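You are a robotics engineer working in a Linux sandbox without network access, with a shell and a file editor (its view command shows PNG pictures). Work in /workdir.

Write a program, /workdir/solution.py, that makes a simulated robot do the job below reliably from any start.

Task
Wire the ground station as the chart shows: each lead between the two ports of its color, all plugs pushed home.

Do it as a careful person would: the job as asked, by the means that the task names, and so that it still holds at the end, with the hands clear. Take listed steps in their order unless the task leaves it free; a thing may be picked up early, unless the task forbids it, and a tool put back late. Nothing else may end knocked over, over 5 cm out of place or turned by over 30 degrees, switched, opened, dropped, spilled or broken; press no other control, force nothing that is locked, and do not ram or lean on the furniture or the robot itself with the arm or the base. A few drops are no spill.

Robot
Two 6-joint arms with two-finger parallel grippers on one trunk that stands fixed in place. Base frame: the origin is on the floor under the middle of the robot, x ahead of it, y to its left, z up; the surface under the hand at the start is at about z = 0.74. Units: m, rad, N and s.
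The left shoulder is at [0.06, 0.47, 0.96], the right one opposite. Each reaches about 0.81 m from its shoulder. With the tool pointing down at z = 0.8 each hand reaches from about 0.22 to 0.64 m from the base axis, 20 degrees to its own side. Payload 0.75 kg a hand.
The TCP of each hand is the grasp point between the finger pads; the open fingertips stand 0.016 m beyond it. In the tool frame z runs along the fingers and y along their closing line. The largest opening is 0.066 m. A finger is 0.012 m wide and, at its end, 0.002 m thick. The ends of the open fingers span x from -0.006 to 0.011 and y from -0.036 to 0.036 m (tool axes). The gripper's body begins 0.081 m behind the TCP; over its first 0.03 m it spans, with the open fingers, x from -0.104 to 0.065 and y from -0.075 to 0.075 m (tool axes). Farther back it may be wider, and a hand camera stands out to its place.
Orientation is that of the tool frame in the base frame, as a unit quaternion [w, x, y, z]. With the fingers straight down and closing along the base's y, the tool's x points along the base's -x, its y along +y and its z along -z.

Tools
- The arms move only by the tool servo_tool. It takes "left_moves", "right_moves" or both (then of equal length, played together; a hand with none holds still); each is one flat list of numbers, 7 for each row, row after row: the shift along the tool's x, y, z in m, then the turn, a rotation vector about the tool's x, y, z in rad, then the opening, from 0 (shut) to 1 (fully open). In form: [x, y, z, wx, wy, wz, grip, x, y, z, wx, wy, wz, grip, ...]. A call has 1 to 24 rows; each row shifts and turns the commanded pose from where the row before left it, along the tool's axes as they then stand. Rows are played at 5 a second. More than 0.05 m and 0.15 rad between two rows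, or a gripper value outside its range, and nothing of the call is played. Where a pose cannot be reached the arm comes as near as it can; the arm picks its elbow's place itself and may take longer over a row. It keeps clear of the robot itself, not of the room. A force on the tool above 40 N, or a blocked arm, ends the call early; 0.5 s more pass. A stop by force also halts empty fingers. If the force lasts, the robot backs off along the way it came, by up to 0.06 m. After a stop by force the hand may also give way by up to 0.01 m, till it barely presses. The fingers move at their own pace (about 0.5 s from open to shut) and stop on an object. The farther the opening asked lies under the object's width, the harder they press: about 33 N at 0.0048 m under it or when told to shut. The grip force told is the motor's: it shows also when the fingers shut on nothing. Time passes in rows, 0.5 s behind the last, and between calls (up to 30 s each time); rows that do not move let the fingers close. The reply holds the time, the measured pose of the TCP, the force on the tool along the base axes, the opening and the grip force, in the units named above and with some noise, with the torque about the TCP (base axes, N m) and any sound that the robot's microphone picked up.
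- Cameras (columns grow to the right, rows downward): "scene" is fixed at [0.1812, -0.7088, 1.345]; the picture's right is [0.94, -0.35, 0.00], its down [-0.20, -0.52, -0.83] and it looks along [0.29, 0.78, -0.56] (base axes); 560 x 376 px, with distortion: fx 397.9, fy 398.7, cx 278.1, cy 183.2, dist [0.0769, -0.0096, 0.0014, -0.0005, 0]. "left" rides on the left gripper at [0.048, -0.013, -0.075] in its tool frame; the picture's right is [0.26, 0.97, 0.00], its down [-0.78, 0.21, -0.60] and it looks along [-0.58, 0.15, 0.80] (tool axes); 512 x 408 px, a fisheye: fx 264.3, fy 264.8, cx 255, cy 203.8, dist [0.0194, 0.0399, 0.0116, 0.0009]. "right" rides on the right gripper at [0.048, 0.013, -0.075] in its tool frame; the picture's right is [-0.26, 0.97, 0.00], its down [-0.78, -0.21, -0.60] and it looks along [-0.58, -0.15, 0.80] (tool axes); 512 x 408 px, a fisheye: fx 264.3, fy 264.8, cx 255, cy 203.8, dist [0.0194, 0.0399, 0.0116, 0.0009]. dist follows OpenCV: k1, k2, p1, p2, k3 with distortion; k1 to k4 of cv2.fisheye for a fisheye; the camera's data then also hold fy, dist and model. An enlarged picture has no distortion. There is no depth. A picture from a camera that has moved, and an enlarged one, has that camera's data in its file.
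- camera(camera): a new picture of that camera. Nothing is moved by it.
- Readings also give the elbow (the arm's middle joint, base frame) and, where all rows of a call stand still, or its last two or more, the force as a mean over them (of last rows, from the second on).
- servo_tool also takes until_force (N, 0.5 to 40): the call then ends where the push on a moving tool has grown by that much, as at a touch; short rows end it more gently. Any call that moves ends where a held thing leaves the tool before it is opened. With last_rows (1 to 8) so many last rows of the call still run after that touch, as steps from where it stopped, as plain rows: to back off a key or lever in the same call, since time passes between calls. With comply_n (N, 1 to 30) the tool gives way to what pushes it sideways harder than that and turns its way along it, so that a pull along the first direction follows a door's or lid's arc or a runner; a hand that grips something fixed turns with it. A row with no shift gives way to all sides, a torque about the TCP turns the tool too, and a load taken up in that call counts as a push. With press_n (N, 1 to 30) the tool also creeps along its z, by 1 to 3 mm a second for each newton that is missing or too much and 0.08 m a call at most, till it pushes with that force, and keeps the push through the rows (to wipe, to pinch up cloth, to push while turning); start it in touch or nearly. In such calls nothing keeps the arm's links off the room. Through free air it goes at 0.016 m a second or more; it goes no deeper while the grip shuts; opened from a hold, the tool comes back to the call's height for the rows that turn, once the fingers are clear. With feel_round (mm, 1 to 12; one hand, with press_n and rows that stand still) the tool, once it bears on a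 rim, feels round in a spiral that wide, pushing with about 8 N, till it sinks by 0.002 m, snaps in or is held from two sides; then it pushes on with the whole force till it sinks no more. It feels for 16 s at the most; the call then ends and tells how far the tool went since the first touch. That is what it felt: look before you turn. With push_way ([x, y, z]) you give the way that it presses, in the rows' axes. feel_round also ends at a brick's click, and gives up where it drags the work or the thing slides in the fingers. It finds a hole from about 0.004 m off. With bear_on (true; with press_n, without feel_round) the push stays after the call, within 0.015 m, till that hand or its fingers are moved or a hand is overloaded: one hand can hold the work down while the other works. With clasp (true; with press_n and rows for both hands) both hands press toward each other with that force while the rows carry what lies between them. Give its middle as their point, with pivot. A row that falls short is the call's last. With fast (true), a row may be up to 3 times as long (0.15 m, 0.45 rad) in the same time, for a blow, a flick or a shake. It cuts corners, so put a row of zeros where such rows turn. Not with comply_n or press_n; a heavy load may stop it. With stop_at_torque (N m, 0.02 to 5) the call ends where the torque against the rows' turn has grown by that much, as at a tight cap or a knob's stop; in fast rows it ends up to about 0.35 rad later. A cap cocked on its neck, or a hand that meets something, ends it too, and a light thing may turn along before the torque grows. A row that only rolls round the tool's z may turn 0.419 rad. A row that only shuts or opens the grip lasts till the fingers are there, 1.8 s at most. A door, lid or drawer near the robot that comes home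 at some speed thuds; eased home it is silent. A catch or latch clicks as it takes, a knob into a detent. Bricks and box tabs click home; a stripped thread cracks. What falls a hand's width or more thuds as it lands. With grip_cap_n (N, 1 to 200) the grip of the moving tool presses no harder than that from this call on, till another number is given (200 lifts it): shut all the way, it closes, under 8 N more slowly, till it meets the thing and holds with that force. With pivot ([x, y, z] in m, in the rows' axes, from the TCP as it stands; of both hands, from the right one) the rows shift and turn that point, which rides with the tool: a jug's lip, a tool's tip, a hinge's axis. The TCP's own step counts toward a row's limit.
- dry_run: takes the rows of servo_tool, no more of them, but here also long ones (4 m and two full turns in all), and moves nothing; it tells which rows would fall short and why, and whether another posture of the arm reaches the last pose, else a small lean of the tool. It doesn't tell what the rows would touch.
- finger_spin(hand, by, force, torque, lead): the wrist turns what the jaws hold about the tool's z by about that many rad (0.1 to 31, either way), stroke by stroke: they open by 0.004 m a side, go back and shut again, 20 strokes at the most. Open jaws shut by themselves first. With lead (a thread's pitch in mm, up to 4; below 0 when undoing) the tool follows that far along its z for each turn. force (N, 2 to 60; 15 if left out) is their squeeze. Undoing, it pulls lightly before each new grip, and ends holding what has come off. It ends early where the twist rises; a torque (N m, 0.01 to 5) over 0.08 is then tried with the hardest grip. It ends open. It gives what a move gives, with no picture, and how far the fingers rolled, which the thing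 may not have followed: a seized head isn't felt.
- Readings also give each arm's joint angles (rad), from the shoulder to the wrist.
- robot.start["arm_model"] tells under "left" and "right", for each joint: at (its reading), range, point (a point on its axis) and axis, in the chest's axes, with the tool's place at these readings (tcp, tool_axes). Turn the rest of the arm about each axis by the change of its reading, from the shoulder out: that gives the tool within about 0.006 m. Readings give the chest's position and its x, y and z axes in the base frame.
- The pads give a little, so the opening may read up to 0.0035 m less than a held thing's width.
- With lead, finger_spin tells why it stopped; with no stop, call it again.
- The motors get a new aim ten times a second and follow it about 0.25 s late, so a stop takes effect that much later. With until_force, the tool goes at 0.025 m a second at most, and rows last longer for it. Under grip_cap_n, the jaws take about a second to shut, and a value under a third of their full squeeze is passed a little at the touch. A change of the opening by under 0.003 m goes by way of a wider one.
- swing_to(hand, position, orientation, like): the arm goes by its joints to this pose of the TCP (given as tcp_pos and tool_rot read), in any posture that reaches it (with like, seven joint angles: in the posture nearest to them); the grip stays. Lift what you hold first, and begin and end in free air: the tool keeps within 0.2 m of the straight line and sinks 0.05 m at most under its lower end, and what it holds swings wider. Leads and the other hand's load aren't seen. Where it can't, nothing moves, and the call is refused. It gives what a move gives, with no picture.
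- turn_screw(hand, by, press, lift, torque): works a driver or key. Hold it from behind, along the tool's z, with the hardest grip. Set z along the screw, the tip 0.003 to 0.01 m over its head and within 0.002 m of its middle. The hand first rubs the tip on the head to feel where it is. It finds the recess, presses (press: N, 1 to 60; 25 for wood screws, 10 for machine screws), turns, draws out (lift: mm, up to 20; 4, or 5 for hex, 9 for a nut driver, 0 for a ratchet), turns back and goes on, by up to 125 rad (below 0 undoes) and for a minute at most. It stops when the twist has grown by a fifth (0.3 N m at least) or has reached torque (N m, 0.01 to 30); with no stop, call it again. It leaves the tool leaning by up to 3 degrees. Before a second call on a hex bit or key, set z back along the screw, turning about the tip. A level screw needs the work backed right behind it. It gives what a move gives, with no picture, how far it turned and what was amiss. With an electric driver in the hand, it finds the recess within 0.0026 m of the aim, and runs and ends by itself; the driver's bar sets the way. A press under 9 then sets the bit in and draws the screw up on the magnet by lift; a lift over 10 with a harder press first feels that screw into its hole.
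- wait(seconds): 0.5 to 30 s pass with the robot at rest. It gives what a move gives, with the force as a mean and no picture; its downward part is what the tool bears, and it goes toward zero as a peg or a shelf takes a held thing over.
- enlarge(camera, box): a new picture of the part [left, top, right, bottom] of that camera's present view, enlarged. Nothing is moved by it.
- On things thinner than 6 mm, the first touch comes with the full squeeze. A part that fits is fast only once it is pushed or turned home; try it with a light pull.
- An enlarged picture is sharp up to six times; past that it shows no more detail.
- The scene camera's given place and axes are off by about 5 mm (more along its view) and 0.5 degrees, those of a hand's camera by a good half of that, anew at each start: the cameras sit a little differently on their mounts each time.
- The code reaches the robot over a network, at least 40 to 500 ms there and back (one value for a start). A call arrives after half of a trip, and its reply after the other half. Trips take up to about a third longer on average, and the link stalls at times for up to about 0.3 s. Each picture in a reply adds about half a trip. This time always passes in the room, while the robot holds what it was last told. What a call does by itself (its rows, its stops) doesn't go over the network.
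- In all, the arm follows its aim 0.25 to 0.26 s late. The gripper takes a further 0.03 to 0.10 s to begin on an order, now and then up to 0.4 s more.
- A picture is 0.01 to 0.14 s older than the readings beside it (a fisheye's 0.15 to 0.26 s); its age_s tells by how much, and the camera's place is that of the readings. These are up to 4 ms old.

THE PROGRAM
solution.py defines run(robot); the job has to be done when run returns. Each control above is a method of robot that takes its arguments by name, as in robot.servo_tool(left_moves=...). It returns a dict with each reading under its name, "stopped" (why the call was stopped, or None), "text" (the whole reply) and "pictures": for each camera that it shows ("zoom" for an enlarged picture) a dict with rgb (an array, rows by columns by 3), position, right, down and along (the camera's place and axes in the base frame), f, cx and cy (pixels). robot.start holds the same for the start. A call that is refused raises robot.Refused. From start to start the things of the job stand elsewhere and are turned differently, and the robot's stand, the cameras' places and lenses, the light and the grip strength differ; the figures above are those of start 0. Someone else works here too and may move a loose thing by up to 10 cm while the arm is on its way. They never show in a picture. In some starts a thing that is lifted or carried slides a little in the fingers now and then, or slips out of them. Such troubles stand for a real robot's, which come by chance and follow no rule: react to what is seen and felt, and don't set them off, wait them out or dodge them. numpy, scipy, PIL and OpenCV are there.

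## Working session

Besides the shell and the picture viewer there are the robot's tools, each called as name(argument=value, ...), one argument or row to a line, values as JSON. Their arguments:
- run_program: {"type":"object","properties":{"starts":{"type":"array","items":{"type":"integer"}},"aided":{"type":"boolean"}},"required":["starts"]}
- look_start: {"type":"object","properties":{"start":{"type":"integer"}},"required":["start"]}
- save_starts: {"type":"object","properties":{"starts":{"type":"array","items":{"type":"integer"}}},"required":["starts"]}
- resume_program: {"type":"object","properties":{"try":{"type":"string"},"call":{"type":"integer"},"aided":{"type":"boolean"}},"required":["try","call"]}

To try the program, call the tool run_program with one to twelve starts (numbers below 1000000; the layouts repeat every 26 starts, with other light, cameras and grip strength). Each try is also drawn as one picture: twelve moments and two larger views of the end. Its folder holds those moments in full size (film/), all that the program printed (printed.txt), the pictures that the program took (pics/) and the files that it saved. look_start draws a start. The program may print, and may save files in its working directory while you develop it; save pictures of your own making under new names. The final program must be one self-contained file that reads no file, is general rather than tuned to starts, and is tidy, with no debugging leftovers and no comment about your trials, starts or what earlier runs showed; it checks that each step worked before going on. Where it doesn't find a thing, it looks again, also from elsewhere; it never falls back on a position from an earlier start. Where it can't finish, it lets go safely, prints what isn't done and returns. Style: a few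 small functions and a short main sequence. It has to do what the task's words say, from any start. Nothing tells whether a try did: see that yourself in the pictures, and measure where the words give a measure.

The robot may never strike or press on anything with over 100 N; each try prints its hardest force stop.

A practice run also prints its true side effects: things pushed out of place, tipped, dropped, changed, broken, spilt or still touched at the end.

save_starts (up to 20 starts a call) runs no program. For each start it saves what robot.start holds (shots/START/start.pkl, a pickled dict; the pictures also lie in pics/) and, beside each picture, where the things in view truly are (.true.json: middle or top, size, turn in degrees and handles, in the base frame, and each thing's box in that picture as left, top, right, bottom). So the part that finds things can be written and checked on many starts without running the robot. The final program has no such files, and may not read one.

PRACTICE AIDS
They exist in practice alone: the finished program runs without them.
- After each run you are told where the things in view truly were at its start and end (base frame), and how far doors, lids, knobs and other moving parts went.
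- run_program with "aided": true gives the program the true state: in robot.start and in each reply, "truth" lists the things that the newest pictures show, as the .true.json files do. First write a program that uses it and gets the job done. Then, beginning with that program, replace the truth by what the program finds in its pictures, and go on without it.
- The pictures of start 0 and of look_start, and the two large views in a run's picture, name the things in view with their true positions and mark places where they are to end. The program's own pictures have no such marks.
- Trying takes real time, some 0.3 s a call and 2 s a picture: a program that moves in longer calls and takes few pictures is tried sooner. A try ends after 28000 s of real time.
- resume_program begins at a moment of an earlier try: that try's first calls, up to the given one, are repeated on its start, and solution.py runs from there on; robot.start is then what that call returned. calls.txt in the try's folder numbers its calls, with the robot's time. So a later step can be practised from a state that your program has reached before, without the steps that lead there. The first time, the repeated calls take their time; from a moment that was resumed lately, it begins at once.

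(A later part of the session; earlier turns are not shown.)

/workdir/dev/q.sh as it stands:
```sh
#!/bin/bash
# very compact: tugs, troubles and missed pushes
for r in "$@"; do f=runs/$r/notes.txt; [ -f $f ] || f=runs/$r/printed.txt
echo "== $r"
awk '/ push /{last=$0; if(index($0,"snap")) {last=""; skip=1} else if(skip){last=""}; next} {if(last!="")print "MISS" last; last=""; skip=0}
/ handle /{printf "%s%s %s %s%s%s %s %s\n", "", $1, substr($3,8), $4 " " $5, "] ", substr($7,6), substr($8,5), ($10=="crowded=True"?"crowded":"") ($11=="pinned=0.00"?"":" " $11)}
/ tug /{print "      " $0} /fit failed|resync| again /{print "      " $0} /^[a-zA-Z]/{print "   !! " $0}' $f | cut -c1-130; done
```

run_program(
  starts=[49,25,38,75,51,64,71,76,63,44,36,100],
  aided=true,
)

```text
start 49: the program ran to its end; ended at 971 s after 975 calls; force stops 0; side effects: none; picture: runs/026_start49/film.png
truly, at the start (base frame, m): red lead middle [0.371, 0.013, 0.743]; red plug middle [0.389, 0.26, 0.746], turned 176.0 degrees; red plug middle [0.353, -0.234, 0.746], turned 176.0 degrees; blue lead middle [0.41, 0.064, 0.743]; blue plug middle [0.425, 0.311, 0.746], turned 177.0 degrees; blue plug middle [0.398, -0.183, 0.746], turned 177.0 degrees; yellow lead middle [0.47, -0.028, 0.743]; yellow plug middle [0.444, 0.22, 0.746], turned -174.0 degrees; yellow plug middle [0.494, -0.277, 0.746], turned -174.0 degrees; green lead middle [0.309, 0.071, 0.743]; green plug middle [0.352, 0.318, 0.746], turned 170.0 degrees; green plug middle [0.265, -0.175, 0.746], turned 170.0 degrees; blue stick end middle [0.395, 0.415, 0.759], turned -90.0 degrees; blue stick end middle [0.445, 0.415, 0.759], turned -90.0 degrees; peg block middle [0.42, 0.415, 0.747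], turned -90.0 degrees; wiring chart middle [0.697, 0.064, 0.923], turned -83.0 degrees
truly, at the end (base frame, m): red lead middle [0.393, 0.177, 0.757]; red plug middle [0.517, 0.27, 0.78], turned 94.0 degrees; red plug middle [0.517, 0.115, 0.78], turned -90.0 degrees; blue lead middle [0.405, -0.078, 0.757]; blue plug middle [0.517, 0.055, 0.779], turned 98.0 degrees; blue plug middle [0.517, -0.21, 0.78], turned -90.0 degrees; yellow lead middle [0.4, 0.086, 0.757]; yellow plug middle [0.519, 0.21, 0.78], turned 91.0 degrees; yellow plug middle [0.519, -0.04, 0.78], turned -89.0 degrees; green lead middle [0.392, -0.184, 0.758]; green plug middle [0.519, -0.1, 0.78], turned 88.0 degrees; green plug middle [0.519, -0.27, 0.78], turned -90.0 degrees; blue stick end middle [0.395, 0.415, 0.759], turned -90.0 degrees; peg block middle [0.42, 0.415, 0.747], turned -90.0 degrees; blue stick end middle [0.445, 0.415, 0.759], turned -90.0 degrees; stick gimbal middle [0.38, 0.485, 0.762], turned -90.0 degrees
All eight plugs are home.

start 25: the program ran to its end; ended at 1166 s after 935 calls; force stops 0; side effects: none; picture: runs/026_start25/film.png
truly, at the start (base frame, m): red lead middle [0.35, 0.121, 0.743]; red plug middle [0.308, 0.365, 0.746], turned -169.0 degrees; red plug middle [0.398, -0.12, 0.746], turned -174.0 degrees; blue lead middle [0.379, 0.131, 0.744]; blue plug middle [0.44, 0.371, 0.746], turned 168.0 degrees; blue plug middle [0.333, -0.11, 0.746], turned 175.0 degrees; yellow lead middle [0.396, 0.006, 0.743]; yellow plug middle [0.456, 0.246, 0.746], turned 169.0 degrees; yellow plug middle [0.366, -0.239, 0.746], turned -174.0 degrees; green lead middle [0.237, 0.007, 0.743]; green plug middle [0.242, 0.257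, 0.746], turned 179.0 degrees; green plug middle [0.233, -0.243, 0.746], turned 179.0 degrees; blue stick end middle [0.395, 0.465, 0.759], turned -90.0 degrees; blue stick end middle [0.445, 0.465, 0.759], turned -90.0 degrees; peg block middle [0.42, 0.465, 0.747], turned -90.0 degrees; wiring chart middle [0.714, 0.087, 0.923], turned -102.0 degrees
truly, at the end (base frame, m): red lead middle [0.405, 0.211, 0.758]; red plug middle [0.517, 0.32, 0.78], turned 91.0 degrees; red plug middle [0.517, 0.165, 0.781], turned -94.0 degrees; blue lead middle [0.424, 0.007, 0.758]; blue plug middle [0.517, 0.105, 0.78], turned 91.0 degrees; blue plug middle [0.517, -0.16, 0.78], turned -90.0 degrees; yellow lead middle [0.406, 0.138, 0.756]; yellow plug middle [0.519, 0.26, 0.78], turned 91.0 degrees; yellow plug middle [0.519, 0.01, 0.78], turned -89.0 degrees; green lead middle [0.392, -0.133, 0.758]; green plug middle [0.519, -0.05, 0.78], turned 90.0 degrees; green plug middle [0.519, -0.22, 0.78], turned -90.0 degrees; blue stick end middle [0.395, 0.465, 0.759], turned -90.0 degrees; peg block middle [0.42, 0.465, 0.747], turned -90.0 degrees; blue stick end middle [0.445, 0.465, 0.759], turned -90.0 degrees; stick gimbal middle [0.38, 0.535, 0.762], turned -90.0 degrees
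All eight plugs are home.

start 38: the program ran to its end; ended at 1821 s after 1683 calls; force stops 0; side effects: none; picture: runs/026_start38/film.png
truly, at the start (base frame, m): red lead middle [0.433, 0.111, 0.743]; red plug middle [0.374, 0.352, 0.746], turned -172.0 degrees; red plug middle [0.507, -0.127, 0.746], turned -165.0 degrees; blue lead middle [0.386, -0.001, 0.743]; blue plug middle [0.46, 0.219, 0.746], turned 136.0 degrees; blue plug middle [0.36, -0.244, 0.746], turned 166.0 degrees; yellow lead middle [0.429, 0.023, 0.743]; yellow plug middle [0.405, 0.27, 0.746], turned 167.0 degrees; yellow plug middle [0.465, -0.224, 0.746], turned -173.0 degrees; green lead middle [0.315, -0.009, 0.743]; green plug middle [0.343, 0.24, 0.746], turned 174.0 degrees; green plug middle [0.287, -0.257, 0.746], turned 174.0 degrees; blue stick end middle [0.395, 0.415, 0.759], turned -90.0 degrees; blue stick end middle [0.445, 0.415, 0.759], turned -90.0 degrees; peg block middle [0.42, 0.415, 0.747], turned -90.0 degrees; wiring chart middle [0.727, 0.095, 0.923], turned -91.0 degrees
truly, at the end (base frame, m): red lead middle [0.4, 0.162, 0.756]; red plug middle [0.517, 0.27, 0.78], turned 93.0 degrees; red plug middle [0.517, 0.115, 0.78], turned -87.0 degrees; blue lead middle [0.406, -0.079, 0.756]; blue plug middle [0.517, 0.055, 0.78], turned 88.0 degrees; blue plug middle [0.516, -0.21, 0.78], turned -90.0 degrees; yellow lead middle [0.399, 0.087, 0.761]; yellow plug middle [0.519, 0.21, 0.78], turned 90.0 degrees; yellow plug middle [0.519, -0.04, 0.78], turned -92.0 degrees; green lead middle [0.392, -0.182, 0.758]; green plug middle [0.519, -0.1, 0.78], turned 88.0 degrees; green plug middle [0.519, -0.27, 0.78], turned -90.0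 degrees; blue stick end middle [0.395, 0.415, 0.759], turned -90.0 degrees; peg block middle [0.42, 0.415, 0.747], turned -90.0 degrees; blue stick end middle [0.445, 0.415, 0.759], turned -90.0 degrees; stick gimbal middle [0.38, 0.485, 0.762], turned -90.0 degrees
All eight plugs are home.

start 75: the program ran to its end; ended at 1022 s after 988 calls; force stops 0; side effects: none; picture: runs/026_start75/film.png
truly, at the start (base frame, m): red lead middle [0.371, 0.013, 0.743]; red plug middle [0.389, 0.26, 0.746], turned 176.0 degrees; red plug middle [0.353, -0.234, 0.746], turned 176.0 degrees; blue lead middle [0.41, 0.064, 0.743]; blue plug middle [0.425, 0.311, 0.746], turned 177.0 degrees; blue plug middle [0.398, -0.183, 0.746], turned 177.0 degrees; yellow lead middle [0.47, -0.028, 0.743]; yellow plug middle [0.444, 0.22, 0.746], turned -174.0 degrees; yellow plug middle [0.494, -0.277, 0.746], turned -174.0 degrees; green lead middle [0.309, 0.071, 0.743]; green plug middle [0.352, 0.318, 0.746], turned 170.0 degrees; green plug middle [0.265, -0.175, 0.746], turned 170.0 degrees; blue stick end middle [0.395, 0.415, 0.759], turned -90.0 degrees; blue stick end middle [0.445, 0.415, 0.759], turned -90.0 degrees; peg block middle [0.42, 0.415, 0.747], turned -90.0 degrees; wiring chart middle [0.697, 0.064, 0.923], turned -83.0 degrees
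truly, at the end (base frame, m): red lead middle [0.393, 0.178, 0.757]; red plug middle [0.517, 0.27, 0.78], turned 89.0 degrees; red plug middle [0.516, 0.116, 0.779], turned -87.0 degrees; blue lead middle [0.404, -0.078, 0.756]; blue plug middle [0.517, 0.055, 0.779], turned 97.0 degrees; blue plug middle [0.516, -0.21, 0.779], turned -84.0 degrees; yellow lead middle [0.4, 0.091, 0.756]; yellow plug middle [0.519, 0.21, 0.78], turned 93.0 degrees; yellow plug middle [0.519, -0.04, 0.78], turned -89.0 degrees; green lead middle [0.392, -0.178, 0.758]; green plug middle [0.519, -0.1, 0.78], turned 87.0 degrees; green plug middle [0.519, -0.27, 0.78], turned -90.0 degrees; blue stick end middle [0.395, 0.415, 0.759], turned -90.0 degrees; peg block middle [0.42, 0.415, 0.747], turned -90.0 degrees; blue stick end middle [0.445, 0.415, 0.759], turned -90.0 degrees; stick gimbal middle [0.38, 0.485, 0.762], turned -90.0 degrees
All eight plugs are home.

start 51: the program ran to its end; ended at 923 s after 931 calls; force stops 0; side effects: none; picture: runs/026_start51/film.png
truly, at the start (base frame, m): red lead middle [0.35, 0.121, 0.743]; red plug middle [0.308, 0.365, 0.746], turned -169.0 degrees; red plug middle [0.398, -0.12, 0.746], turned -174.0 degrees; blue lead middle [0.379, 0.131, 0.744]; blue plug middle [0.44, 0.371, 0.746], turned 168.0 degrees; blue plug middle [0.333, -0.11, 0.746], turned 175.0 degrees; yellow lead middle [0.396, 0.006, 0.743]; yellow plug middle [0.456, 0.246, 0.746], turned 169.0 degrees; yellow plug middle [0.366, -0.239, 0.746], turned -174.0 degrees; green lead middle [0.237, 0.007, 0.743]; green plug middle [0.242, 0.257, 0.746], turned 179.0 degrees; green plug middle [0.233, -0.243, 0.746], turned 179.0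 degrees; blue stick end middle [0.395, 0.465, 0.759], turned -90.0 degrees; blue stick end middle [0.445, 0.465, 0.759], turned -90.0 degrees; peg block middle [0.42, 0.465, 0.747], turned -90.0 degrees; stick gimbal middle [0.38, 0.535, 0.762], turned -90.0 degrees
truly, at the end (base frame, m): red lead middle [0.404, 0.217, 0.758]; red plug middle [0.516, 0.32, 0.78], turned 86.0 degrees; red plug middle [0.517, 0.165, 0.78], turned -91.0 degrees; blue lead middle [0.425, 0.006, 0.755]; blue plug middle [0.517, 0.106, 0.78], turned 90.0 degrees; blue plug middle [0.516, -0.16, 0.78], turned -86.0 degrees; yellow lead middle [0.41, 0.14, 0.757]; yellow plug middle [0.519, 0.26, 0.78], turned 91.0 degrees; yellow plug middle [0.519, 0.01, 0.78], turned -90.0 degrees; green lead middle [0.392, -0.134, 0.758]; green plug middle [0.519, -0.05, 0.78], turned 89.0 degrees; green plug middle [0.519, -0.22, 0.78], turned -89.0 degrees; blue stick end middle [0.395, 0.465, 0.759], turned -90.0 degrees; peg block middle [0.42, 0.465, 0.747], turned -90.0 degrees; blue stick end middle [0.445, 0.465, 0.759], turned -90.0 degrees; stick gimbal middle [0.38, 0.535, 0.762], turned -90.0 degrees
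All eight plugs are home.

start 64: the program ran to its end; ended at 1198 s after 1061 calls; force stops 0; side effects: none; picture: runs/026_start64/film.png
truly, at the start (base frame, m): red lead middle [0.433, 0.111, 0.743]; red plug middle [0.374, 0.352, 0.746], turned -172.0 degrees; red plug middle [0.507, -0.127, 0.746], turned -164.0 degrees; blue lead middle [0.386, -0.001, 0.743]; blue plug middle [0.46, 0.219, 0.746], turned 136.0 degrees; blue plug middle [0.36, -0.244, 0.746], turned 166.0 degrees; yellow lead middle [0.429, 0.023, 0.743]; yellow plug middle [0.405, 0.27, 0.746], turned 168.0 degrees; yellow plug middle [0.465, -0.224, 0.746], turned -173.0 degrees; green lead middle [0.315, -0.008, 0.743]; green plug middle [0.343, 0.24, 0.746], turned 174.0 degrees; green plug middle [0.287, -0.257, 0.746], turned 174.0 degrees; blue stick end middle [0.395, 0.415, 0.759], turned -90.0 degrees; blue stick end middle [0.445, 0.415, 0.759], turned -90.0 degrees; peg block middle [0.42, 0.415, 0.747], turned -90.0 degrees
truly, at the end (base frame, m): red lead middle [0.401, 0.161, 0.758]; red plug middle [0.516, 0.271, 0.78], turned 91.0 degrees; red plug middle [0.517, 0.115, 0.78], turned -85.0 degrees; blue lead middle [0.405, -0.078, 0.757]; blue plug middle [0.517, 0.055, 0.78], turned 93.0 degrees; blue plug middle [0.517, -0.21, 0.78], turned -92.0 degrees; yellow lead middle [0.399, 0.085, 0.758]; yellow plug middle [0.519, 0.21, 0.78], turned 91.0 degrees; yellow plug middle [0.519, -0.04, 0.78], turned -89.0 degrees; green lead middle [0.392, -0.183, 0.758]; green plug middle [0.519, -0.1, 0.78], turned 90.0 degrees; green plug middle [0.519, -0.27, 0.78], turned -90.0 degrees; blue stick end middle [0.395, 0.415, 0.759], turned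 -90.0 degrees; peg block middle [0.42, 0.415, 0.747], turned -90.0 degrees; blue stick end middle [0.445, 0.415, 0.759], turned -90.0 degrees; stick gimbal middle [0.38, 0.485, 0.762], turned -90.0 degrees
All eight plugs are home.

start 71: the program ran to its end; ended at 986 s after 835 calls; force stops 0; side effects: none; picture: runs/026_start71/film.png
truly, at the start (base frame, m): red lead middle [0.452, 0.066, 0.743]; red plug middle [0.418, 0.311, 0.746], turned -172.0 degrees; red plug middle [0.487, -0.179, 0.746], turned -172.0 degrees; blue lead middle [0.325, 0.032, 0.743]; blue plug middle [0.295, 0.274, 0.746], turned -170.0 degrees; blue plug middle [0.332, -0.212, 0.746], turned -175.0 degrees; yellow lead middle [0.384, 0.081, 0.743]; yellow plug middle [0.335, 0.327, 0.746], turned -169.0 degrees; yellow plug middle [0.43, -0.164, 0.746], turned -169.0 degrees; green lead middle [0.331, 0.008, 0.744]; green plug middle [0.261, 0.244, 0.746], turned -169.0 degrees; green plug middle [0.378, -0.232, 0.746], turned 179.0 degrees; blue stick end middle [0.395, 0.415, 0.759], turned -90.0 degrees; blue stick end middle [0.445, 0.415, 0.759], turned -90.0 degrees; peg block middle [0.42, 0.415, 0.747], turned -90.0 degrees; wiring chart middle [0.71, 0.072, 0.923], turned -97.0 degrees
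truly, at the end (base frame, m): red lead middle [0.396, 0.172, 0.757]; red plug middle [0.517, 0.27, 0.78], turned 90.0 degrees; red plug middle [0.517, 0.115, 0.78], turned -90.0 degrees; blue lead middle [0.405, -0.079, 0.757]; blue plug middle [0.517, 0.055, 0.779], turned 93.0 degrees; blue plug middle [0.517, -0.21, 0.78], turned -90.0 degrees; yellow lead middle [0.4, 0.087, 0.758]; yellow plug middle [0.519, 0.21, 0.78], turned 90.0 degrees; yellow plug middle [0.519, -0.04, 0.78], turned -90.0 degrees; green lead middle [0.436, -0.184, 0.761]; green plug middle [0.519, -0.1, 0.78], turned 92.0 degrees; green plug middle [0.519, -0.27, 0.78], turned -89.0 degrees; blue stick end middle [0.395, 0.415, 0.759], turned -90.0 degrees; peg block middle [0.42, 0.415, 0.747], turned -90.0 degrees; blue stick end middle [0.445, 0.415, 0.759], turned -90.0 degrees; stick gimbal middle [0.38, 0.485, 0.762], turned -90.0 degrees
All eight plugs are home.

start 76: the program ran to its end; ended at 1226 s after 983 calls; force stops 0; side effects: none; picture: runs/026_start76/film.png
truly, at the start (base frame, m): red lead middle [0.35, 0.098, 0.743]; red plug middle [0.303, 0.341, 0.746], turned -169.0 degrees; red plug middle [0.396, -0.146, 0.746], turned -169.0 degrees; blue lead middle [0.301, -0.065, 0.743]; blue plug middle [0.325, 0.181, 0.746], turned 175.0 degrees; blue plug middle [0.28, -0.312, 0.746], turned 175.0 degrees; yellow lead middle [0.473, 0.05, 0.743]; yellow plug middle [0.495, 0.299, 0.746], turned 175.0 degrees; yellow plug middle [0.448, -0.198, 0.746], turned 175.0 degrees; green lead middle [0.245, 0.007, 0.743]; green plug middle [0.247, 0.257, 0.746], turned 180.0 degrees; green plug middle [0.243, -0.243, 0.746], turned 180.0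 degrees; blue stick end middle [0.395, 0.415, 0.759], turned -90.0 degrees; blue stick end middle [0.445, 0.415, 0.759], turned -90.0 degrees; peg block middle [0.42, 0.415, 0.747], turned -90.0 degrees; stick gimbal middle [0.38, 0.485, 0.762], turned -90.0 degrees
truly, at the end (base frame, m): red lead middle [0.41, 0.146, 0.762]; red plug middle [0.517, 0.27, 0.78], turned 92.0 degrees; red plug middle [0.517, 0.115, 0.78], turned -91.0 degrees; blue lead middle [0.408, -0.063, 0.758]; blue plug middle [0.517, 0.055, 0.78], turned 90.0 degrees; blue plug middle [0.517, -0.21, 0.78], turned -91.0 degrees; yellow lead middle [0.4, 0.086, 0.756]; yellow plug middle [0.519, 0.21, 0.78], turned 91.0 degrees; yellow plug middle [0.519, -0.04, 0.78], turned -88.0 degrees; green lead middle [0.392, -0.184, 0.758]; green plug middle [0.519, -0.1, 0.78], turned 90.0 degrees; green plug middle [0.519, -0.27, 0.78], turned -89.0 degrees; blue stick end middle [0.395, 0.415, 0.759], turned -90.0 degrees; peg block middle [0.42, 0.415, 0.747], turned -90.0 degrees; blue stick end middle [0.445, 0.415, 0.759], turned -90.0 degrees; stick gimbal middle [0.38, 0.485, 0.762], turned -90.0 degrees
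All eight plugs are home.

start 63: the program ran to its end; ended at 1100 s after 1074 calls; force stops 0; side effects: none; picture: runs/026_start63/film.png
truly, at the start (base frame, m): red lead middle [0.366, 0.033, 0.744]; red plug middle [0.369, 0.281, 0.746], turned -180.0 degrees; red plug middle [0.377, -0.214, 0.746], turned -177.0 degrees; blue lead middle [0.366, 0.103, 0.743]; blue plug middle [0.34, 0.349, 0.746], turned -177.0 degrees; blue plug middle [0.392, -0.144, 0.746], turned -174.0 degrees; yellow lead middle [0.474, 0.074, 0.743]; yellow plug middle [0.5, 0.323, 0.746], turned 174.0 degrees; yellow plug middle [0.446, -0.174, 0.746], turned 174.0 degrees; green lead middle [0.3, -0.05, 0.743]; green plug middle [0.274, 0.199, 0.746], turned -174.0 degrees; green plug middle [0.325, -0.298, 0.746], turned -174.0 degrees; blue stick end middle [0.395, 0.415, 0.759], turned -90.0 degrees; blue stick end middle [0.445, 0.415, 0.759], turned -90.0 degrees; peg block middle [0.42, 0.415, 0.747], turned -90.0 degrees; wiring chart middle [0.73, 0.114, 0.923], turned -83.0 degrees
truly, at the end (base frame, m): red lead middle [0.396, 0.163, 0.758]; red plug middle [0.517, 0.115, 0.78], turned -90.0 degrees; blue lead middle [0.404, -0.074, 0.757]; blue plug middle [0.517, 0.055, 0.779], turned 94.0 degrees; blue plug middle [0.517, -0.21, 0.78], turned -90.0 degrees; yellow lead middle [0.399, 0.091, 0.761]; yellow plug middle [0.519, 0.21, 0.78], turned 90.0 degrees; yellow plug middle [0.519, -0.04, 0.78], turned -89.0 degrees; green lead middle [0.392, -0.183, 0.758]; green plug middle [0.519, -0.1, 0.78], turned 88.0 degrees; green plug middle [0.519, -0.27, 0.78], turned -89.0 degrees; blue stick end middle [0.395, 0.415, 0.759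], turned -90.0 degrees; peg block middle [0.42, 0.415, 0.747], turned -90.0 degrees; blue stick end middle [0.445, 0.415, 0.759], turned -90.0 degrees; stick gimbal middle [0.38, 0.485, 0.762], turned -90.0 degrees; stick gimbal middle [0.465, 0.485, 0.762], turned -90.0 degrees
All eight plugs are home.

start 44: the program ran to its end; ended at 1165 s after 1175 calls; force stops 0; side effects: none; picture: runs/026_start44/film.png
truly, at the start (base frame, m): red lead middle [0.447, -0.027, 0.744]; red plug middle [0.49, 0.216, 0.746], turned 166.0 degrees; red plug middle [0.445, -0.273, 0.746], turned -172.0 degrees; blue lead middle [0.411, -0.128, 0.744]; blue plug middle [0.467, 0.109, 0.746], turned 165.0 degrees; blue plug middle [0.35, -0.363, 0.746], turned 171.0 degrees; yellow lead middle [0.393, -0.04, 0.744]; yellow plug middle [0.321, 0.198, 0.746], turned -167.0 degrees; yellow plug middle [0.461, -0.277, 0.746], turned -172.0 degrees; green lead middle [0.226, -0.118, 0.743]; green plug middle [0.227, 0.132, 0.746], turned 180.0 degrees; green plug middle [0.225, -0.368, 0.746], turned 180.0 degrees; blue stick end middle [0.395, 0.315, 0.759], turned -90.0 degrees; blue stick end middle [0.445, 0.315, 0.759], turned -90.0 degrees; peg block middle [0.42, 0.315, 0.747], turned -90.0 degrees; wiring chart middle [0.716, -0.085, 0.923], turned -87.0 degrees
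truly, at the end (base frame, m): red lead middle [0.404, 0.055, 0.756]; red plug middle [0.517, 0.17, 0.78], turned 91.0 degrees; red plug middle [0.516, 0.015, 0.779], turned -81.0 degrees; blue lead middle [0.415, -0.155, 0.755]; blue plug middle [0.516, -0.044, 0.78], turned 86.0 degrees; blue plug middle [0.517, -0.31, 0.78], turned -90.0 degrees; yellow lead middle [0.399, -0.013, 0.759]; yellow plug middle [0.519, 0.11, 0.78], turned 90.0 degrees; yellow plug middle [0.519, -0.14, 0.78], turned -90.0 degrees; green lead middle [0.392, -0.284, 0.758]; green plug middle [0.519, -0.2, 0.78], turned 90.0 degrees; green plug middle [0.519, -0.37, 0.78], turned 90.0 degrees; blue stick end middle [0.395, 0.315, 0.759], turned -90.0 degrees; stick gimbal middle [0.38, 0.385, 0.762], turned -90.0 degrees; peg block middle [0.42, 0.315, 0.747], turned -90.0 degrees; blue stick end middle [0.445, 0.315, 0.759], turned -90.0 degrees
All eight plugs are home.

start 36: the program ran to its end; ended at 1047 s after 990 calls; force stops 0; side effects: none; picture: runs/026_start36/film.png
truly, at the start (base frame, m): red lead middle [0.493, 0.016, 0.743]; red plug middle [0.522, 0.262, 0.746], turned 173.0 degrees; red plug middle [0.464, -0.23, 0.746], turned 173.0 degrees; blue lead middle [0.385, 0.132, 0.743]; blue plug middle [0.439, 0.373, 0.746], turned 168.0 degrees; blue plug middle [0.333, -0.111, 0.746], turned 168.0 degrees; yellow lead middle [0.389, 0.112, 0.744]; yellow plug middle [0.348, 0.358, 0.746], turned -171.0 degrees; yellow plug middle [0.427, -0.135, 0.746], turned -171.0 degrees; green lead middle [0.247, 0.003, 0.743]; green plug middle [0.249, 0.253, 0.746], turned 180.0 degrees; green plug middle [0.245, -0.247, 0.746], turned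 180.0 degrees; blue stick end middle [0.395, 0.465, 0.759], turned -90.0 degrees; blue stick end middle [0.445, 0.465, 0.759], turned -90.0 degrees; peg block middle [0.42, 0.465, 0.747], turned -90.0 degrees; wiring chart middle [0.73, 0.095, 0.923], turned -97.0 degrees
truly, at the end (base frame, m): red lead middle [0.407, 0.199, 0.757]; red plug middle [0.517, 0.32, 0.78], turned 95.0 degrees; red plug middle [0.517, 0.165, 0.779], turned -85.0 degrees; blue lead middle [0.413, -0.014, 0.756]; blue plug middle [0.517, 0.105, 0.78], turned 88.0 degrees; yellow lead middle [0.399, 0.138, 0.759]; yellow plug middle [0.519, 0.26, 0.78], turned 91.0 degrees; yellow plug middle [0.519, 0.01, 0.78], turned -88.0 degrees; green lead middle [0.392, -0.133, 0.758]; green plug middle [0.519, -0.05, 0.78], turned 97.0 degrees; green plug middle [0.519, -0.22, 0.78], turned -89.0 degrees; blue stick end middle [0.395, 0.465, 0.759], turned -90.0 degrees; peg block middle [0.42, 0.465, 0.747], turned -90.0 degrees; blue stick end middle [0.445, 0.465, 0.759], turned -90.0 degrees; stick gimbal middle [0.38, 0.535, 0.762], turned -90.0 degrees; stick gimbal middle [0.465, 0.535, 0.762], turned -90.0 degrees
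All eight plugs are home.

start 100: the program ran to its end; ended at 1246 s after 1049 calls; force stops 0; side effects: none; picture: runs/026_start100/film.png
truly, at the start (base frame, m): red lead middle [0.426, -0.017, 0.744]; red plug middle [0.488, 0.221, 0.746], turned 168.0 degrees; red plug middle [0.381, -0.257, 0.746], turned 175.0 degrees; blue lead middle [0.35, 0.108, 0.743]; blue plug middle [0.301, 0.349, 0.746], turned -172.0 degrees; blue plug middle [0.389, -0.134, 0.746], turned -174.0 degrees; yellow lead middle [0.437, 0.013, 0.743]; yellow plug middle [0.439, 0.262, 0.746], turned 177.0 degrees; yellow plug middle [0.443, -0.233, 0.746], turned 178.0 degrees; green lead middle [0.331, 0.175, 0.743]; green plug middle [0.331, 0.423, 0.746], turned -178.0 degrees; green plug middle [0.344, -0.073, 0.746], turned -172.0 degrees; blue stick end middle [0.395, 0.465, 0.759], turned -90.0 degrees; blue stick end middle [0.445, 0.465, 0.759], turned -90.0 degrees; peg block middle [0.42, 0.465, 0.747], turned -90.0 degrees; wiring chart middle [0.73, 0.018, 0.923], turned -93.0 degrees
truly, at the end (base frame, m): red lead middle [0.393, 0.226, 0.758]; red plug middle [0.517, 0.32, 0.78], turned 88.0 degrees; red plug middle [0.517, 0.165, 0.78], turned -92.0 degrees; blue lead middle [0.403, -0.028, 0.757]; blue plug middle [0.517, 0.105, 0.78], turned 91.0 degrees; blue plug middle [0.516, -0.16, 0.779], turned -87.0 degrees; yellow lead middle [0.409, 0.109, 0.756]; yellow plug middle [0.519, 0.26, 0.78], turned 93.0 degrees; yellow plug middle [0.519, 0.01, 0.78], turned -87.0 degrees; green lead middle [0.39, -0.137, 0.765]; green plug middle [0.519, -0.05, 0.78], turned -90.0 degrees; green plug middle [0.519, -0.22, 0.78], turned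 -90.0 degrees; blue stick end middle [0.395, 0.465, 0.759], turned -90.0 degrees; peg block middle [0.42, 0.465, 0.747], turned -90.0 degrees; blue stick end middle [0.445, 0.465, 0.759], turned -90.0 degrees; stick gimbal middle [0.38, 0.535, 0.762], turned -90.0 degrees
All eight plugs are home.
```

```bash
cd /workdir; cp -r src src_026; for r in 63 36; do echo == $r; tail -26 runs/026_start$r/notes.txt | grep -v label | cut -c1-150; done; dev/q.sh 026_start38 026_start44 026_start63 026_start100 | cut -c1-110
```

```text
== 63
1032   fit q=0.91 tool=[14.6 1.4 -41.3] yaw_pitch=[2.5 1.9] w=65.90 true=([0.517, 0.269, 0.78], 92.0, 90)
1032 seated port=RECEIVERDC off=[-2.8 -0.5 -2.2]
1037   fit q=0.85 tool=[15.6 2.1 -43.2] yaw_pitch=[0.8 0.9] w=65.90 true=([0.519, 0.21, 0.78], 90.0, 90)
1037 seated port=RECEIVERAV off=[-0.9 0.3 -3.3]
1042   fit q=0.91 tool=[13.2 -0.2 -40.7] yaw_pitch=[-0.2 2.2] w=65.90 true=([0.517, 0.115, 0.78], -90.0, 90)
1042 seated port=POWERA off=[-3.8 -1.0 -1.5]
1047   fit q=0.91 tool=[13.8 0.3 -38.3] yaw_pitch=[-0.5 6.9] w=65.90 true=([0.517, 0.055, 0.779], 94.0, 92)
1047 seated port=POWERB off=[-3.1 -0.7 0.3]
1055   fit q=0.91 tool=[13.0 -1.1 -39.7] yaw_pitch=[-1.0 3.6] w=65.70 true=([0.519, -0.04, 0.78], -89.0, 90)
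1055 seated port=RECORDERIN off=[1.3 -0.9 -2.5]
1060   fit q=0.89 tool=[8.6 -0.5 -39.1] yaw_pitch=[0.0 3.5] w=65.70 true=([0.519, -0.1, 0.78], 88.0, 90)
1060 seated port=RECORDEROUT off=[-2.5 -0.7 -1.5]
1065   fit q=0.91 tool=[10.8 0.7 -35.3] yaw_pitch=[-1.7 2.8] w=65.70 true=([0.517, -0.21, 0.78], -90.0, 90)
1065 seated port=MONITORDC off=[-3.3 -0.1 1.8]
1070   fit q=0.89 tool=[11.0 -2.0 -37.2] yaw_pitch=[-2.2 3.3] w=65.70 true=([0.519, -0.27, 0.78], -89.0, 90)
1070 seated port=MONITORAV off=[-2.5 -0.3 0.0]
All eight plugs are home.
== 36
 948   fit q=0.89 tool=[17.0 3.3 -40.3] yaw_pitch=[0.5 2.8] w=65.80 true=([0.517, 0.32, 0.78], 95.0, 91)
 948 seated port=RECEIVERDC off=[-0.0 1.0 0.1]
 953   fit q=0.87 tool=[20.8 1.9 -41.4] yaw_pitch=[0.7 1.1] w=65.80 true=([0.519, 0.26, 0.78], 91.0, 90)
 953 seated port=RECEIVERAV off=[4.2 0.9 -2.0]
 958   fit q=0.87 tool=[15.3 1.6 -43.9] yaw_pitch=[0.4 3.5] w=65.80 true=([0.517, 0.165, 0.779], -85.0, 92)
 958 seated port=POWERA off=[-0.1 -1.2 -2.8]
 963   fit q=0.91 tool=[15.9 2.7 -40.1] yaw_pitch=[0.6 0.4] w=65.80 true=([0.517, 0.105, 0.78], 88.0, 89)
 963 seated port=POWERB off=[-0.0 0.5 -0.5]
 971   fit q=0.87 tool=[9.6 -2.6 -38.7] yaw_pitch=[-0.4 1.2] w=66.10 true=([0.519, 0.01, 0.78], -88.0, 90)
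 971 seated port=RECORDERIN off=[-2.2 1.5 -2.5]
 976   fit q=0.89 tool=[11.0 -2.1 -35.5] yaw_pitch=[-0.0 6.3] w=66.10 true=([0.519, -0.05, 0.78], 97.0, 91)
 976 seated port=RECORDEROUT off=[-2.7 0.3 -0.7]
 981   fit q=0.89 tool=[12.6 -4.7 -34.7] yaw_pitch=[-1.3 3.7] w=66.10 true=([0.517, -0.16, 0.78], -88.0, 90)
 981 seated port=MONITORDC off=[-2.9 0.6 0.2]
 986   fit q=0.84 tool=[9.5 -4.4 -35.4] yaw_pitch=[-2.0 3.7] w=66.10 true=([0.519, -0.22, 0.78], -89.0, 90)
 986 seated port=MONITORAV off=[-4.5 1.4 -0.4]
All eight plugs are home.
== 026_start38
101 red at=[0.367 0.351] RECEIVERDC left 
182 red at=[0.519 -0.131] POWERA None 
       182 tug arm=right at=[0.496 -0.092 0.746] angles=[-41.6 0.0 30.0] end=[0.360 -0.040 0.747] room=26.00
244 red at=[0.397 -0.110] POWERA left 
   !! the red plug sits badly in the fingers
308 red at=[0.392 -0.100] POWERA left crowded
       308 tug arm=right at=[0.345 0.004 0.746] angles=[104.9 0.0 30.0] end=[0.360 0.080 0.746] room=16.00
369 red at=[0.397 -0.080] POWERA left 
449 blue at=[0.363 -0.213] MONITORDC right 
526 blue at=[0.409 0.210] POWERB left 
   !! the blue plug sits badly in the fingers
600 blue at=[0.413 0.210] POWERB left crowded
       600 tug arm=left at=[0.373 0.027 0.747] angles=[-74.7 0.0 30.0] end=[0.420 -0.080 0.746] room=16.00
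672 blue at=[0.381 0.115] POWERB left crowded
       672 tug arm=left at=[0.421 -0.058 0.747] angles=[-71.7 0.0 30.0] end=[0.330 -0.120 0.746] room=26.00
745 green at=[0.294 -0.261] MONITORAV right 
769 yellow at=[0.430 0.245] RECEIVERAV left 
793 yellow at=[0.430 0.245] RECEIVERAV left 
   !! the yellow lead did not lie to hand where it had been seen
854 green at=[0.294 -0.261] MONITORAV right 
878 yellow at=[0.431 0.246] RECEIVERAV left crowded
902 yellow at=[0.431 0.246] RECEIVERAV left crowded
       902 tug arm=left at=[0.402 0.205 0.746] angles=[53.3 0.0 30.0] end=[0.360 0.160 0.746] room=16.00
   !! the yellow lead did not lie to hand where it had been seen
963 green at=[0.294 -0.261] MONITORAV right 
987 yellow at=[0.431 0.245] RECEIVERAV left 
1011 yellow at=[0.431 0.245] RECEIVERAV left 
      1011 tug arm=left at=[0.379 0.132 0.746] angles=[64.4 0.0 30.0] end=[0.330 0.080 0.746] room=16.00
1085 blue at=[0.347 0.061] POWERB left 
1161 yellow at=[0.419 0.215] RECEIVERAV left 
1239 yellow at=[0.386 -0.185] RECORDERIN right crowded
      1239 tug arm=right at=[0.350 -0.094 0.746] angles=[89.1 0.0 30.0] end=[0.300 -0.040 0.746] room=26.00
1324 yellow at=[0.337 -0.139] RECORDERIN right 
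1410 green at=[0.294 -0.261] MONITORAV right 
1491 green at=[0.311 0.133] RECORDEROUT right  pinned=0.05
      1491 tug arm=left at=[0.329 -0.033 0.746] angles=[-83.2 0.0 30.0] end=[0.300 -0.120 0.746] room=26.00
1582 green at=[0.299 0.054] RECORDEROUT right 
   !! All eight plugs are home.
== 026_start44
101 red at=[0.488 0.216] RECEIVERDC left 
179 red at=[0.425 -0.237] POWERA right 
265 blue at=[0.350 -0.342] MONITORDC right 
349 blue at=[0.465 0.107] POWERB None 
       349 tug arm=left at=[0.456 0.058 0.746] angles=[39.2 0.0 30.0] end=[0.360 0.040 0.746] room=26.00
426 blue at=[0.374 0.098] POWERB left 
503 yellow at=[0.322 0.196] RECEIVERAV left 
583 yellow at=[0.437 -0.272] RECORDERIN right crowded
       583 tug arm=right at=[0.418 -0.229 0.746] angles=[-66.9 0.0 30.0] end=[0.330 -0.200 0.747] room=26.00
669 yellow at=[0.382 -0.229] RECORDERIN right 
752 green at=[0.222 -0.341] MONITORAV None 
       752 tug arm=right at=[0.226 -0.296 0.746] angles=[133.3 0.0 30.0] end=[0.300 -0.240 0.746] room=26.00
842 green at=[0.350 -0.283] MONITORAV right 
       970 tug arm=right at=[0.268 -0.057 0.746] angles=[110.0 0.0 30.0] end=[0.330 -0.080 0.746] room=26.00
1063 green at=[0.310 -0.020] RECORDEROUT right 
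   !! All eight plugs are home.
== 026_start63
101 yellow at=[0.480 0.322] RECEIVERAV left 
   !! from close by, the yellow plug did not lie to hand
135 yellow at=[0.443 -0.179] RECORDERIN right 
221 yellow at=[0.489 0.337] RECEIVERAV left 
   !! from close by, the yellow plug did not lie to hand
270 yellow at=[0.489 0.337] RECEIVERAV left 
       270 tug arm=left at=[0.468 0.295 0.746] angles=[63.4 0.0 30.0] end=[0.390 0.280 0.747] room=26.00
332 yellow at=[0.409 0.318] RECEIVERAV left 
409 red at=[0.356 0.282] RECEIVERDC left 
491 red at=[0.368 -0.159] POWERA None 
       491 tug arm=left at=[0.350 -0.088 0.746] angles=[-87.0 0.0 30.0] end=[0.420 0.040 0.746] room=26.00
565 red at=[0.425 -0.027] POWERA left crowded
       565 tug arm=left at=[0.291 0.147 0.746] angles=[-78.9 0.0 30.0] end=[0.360 0.280 0.746] room=26.00
636 red at=[0.381 0.099] POWERA left 
719 blue at=[0.387 -0.152] MONITORDC right 
804 blue at=[0.343 0.228] POWERB left 
887 green at=[0.331 -0.310] MONITORAV right 
970 green at=[0.267 0.124] RECORDEROUT right 
   !! All eight plugs are home.
== 026_start100
101 red at=[0.483 0.211] RECEIVERDC left 
182 red at=[0.404 -0.096] POWERA left 
264 yellow at=[0.434 0.252] RECEIVERAV left 
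343 yellow at=[0.440 -0.164] RECORDERIN right 
422 blue at=[0.386 -0.135] MONITORDC right 
503 blue at=[0.308 0.253] POWERB left 
585 green at=[0.360 -0.111] MONITORAV right 
665 green at=[0.362 0.198] RECORDEROUT left  pinned=0.06
       665 tug arm=left at=[0.362 0.075 0.747] angles=[-82.4 0.0 30.0] end=[0.390 -0.040 0.746] room=26.00
756 green at=[0.410 0.078] RECORDEROUT right crowded
       756 tug arm=right at=[0.323 -0.077 0.746] angles=[-105.6 0.0 30.0] end=[0.330 -0.200 0.746] room=26.00
847 green at=[0.396 0.021] RECORDEROUT right crowded
       847 tug arm=right at=[0.292 -0.098 0.746] angles=[85.5 0.0 30.0] end=[0.390 -0.200 0.746] room=26.00
942 green at=[0.425 -0.071] RECORDEROUT right 
   !! All eight plugs are home.
```

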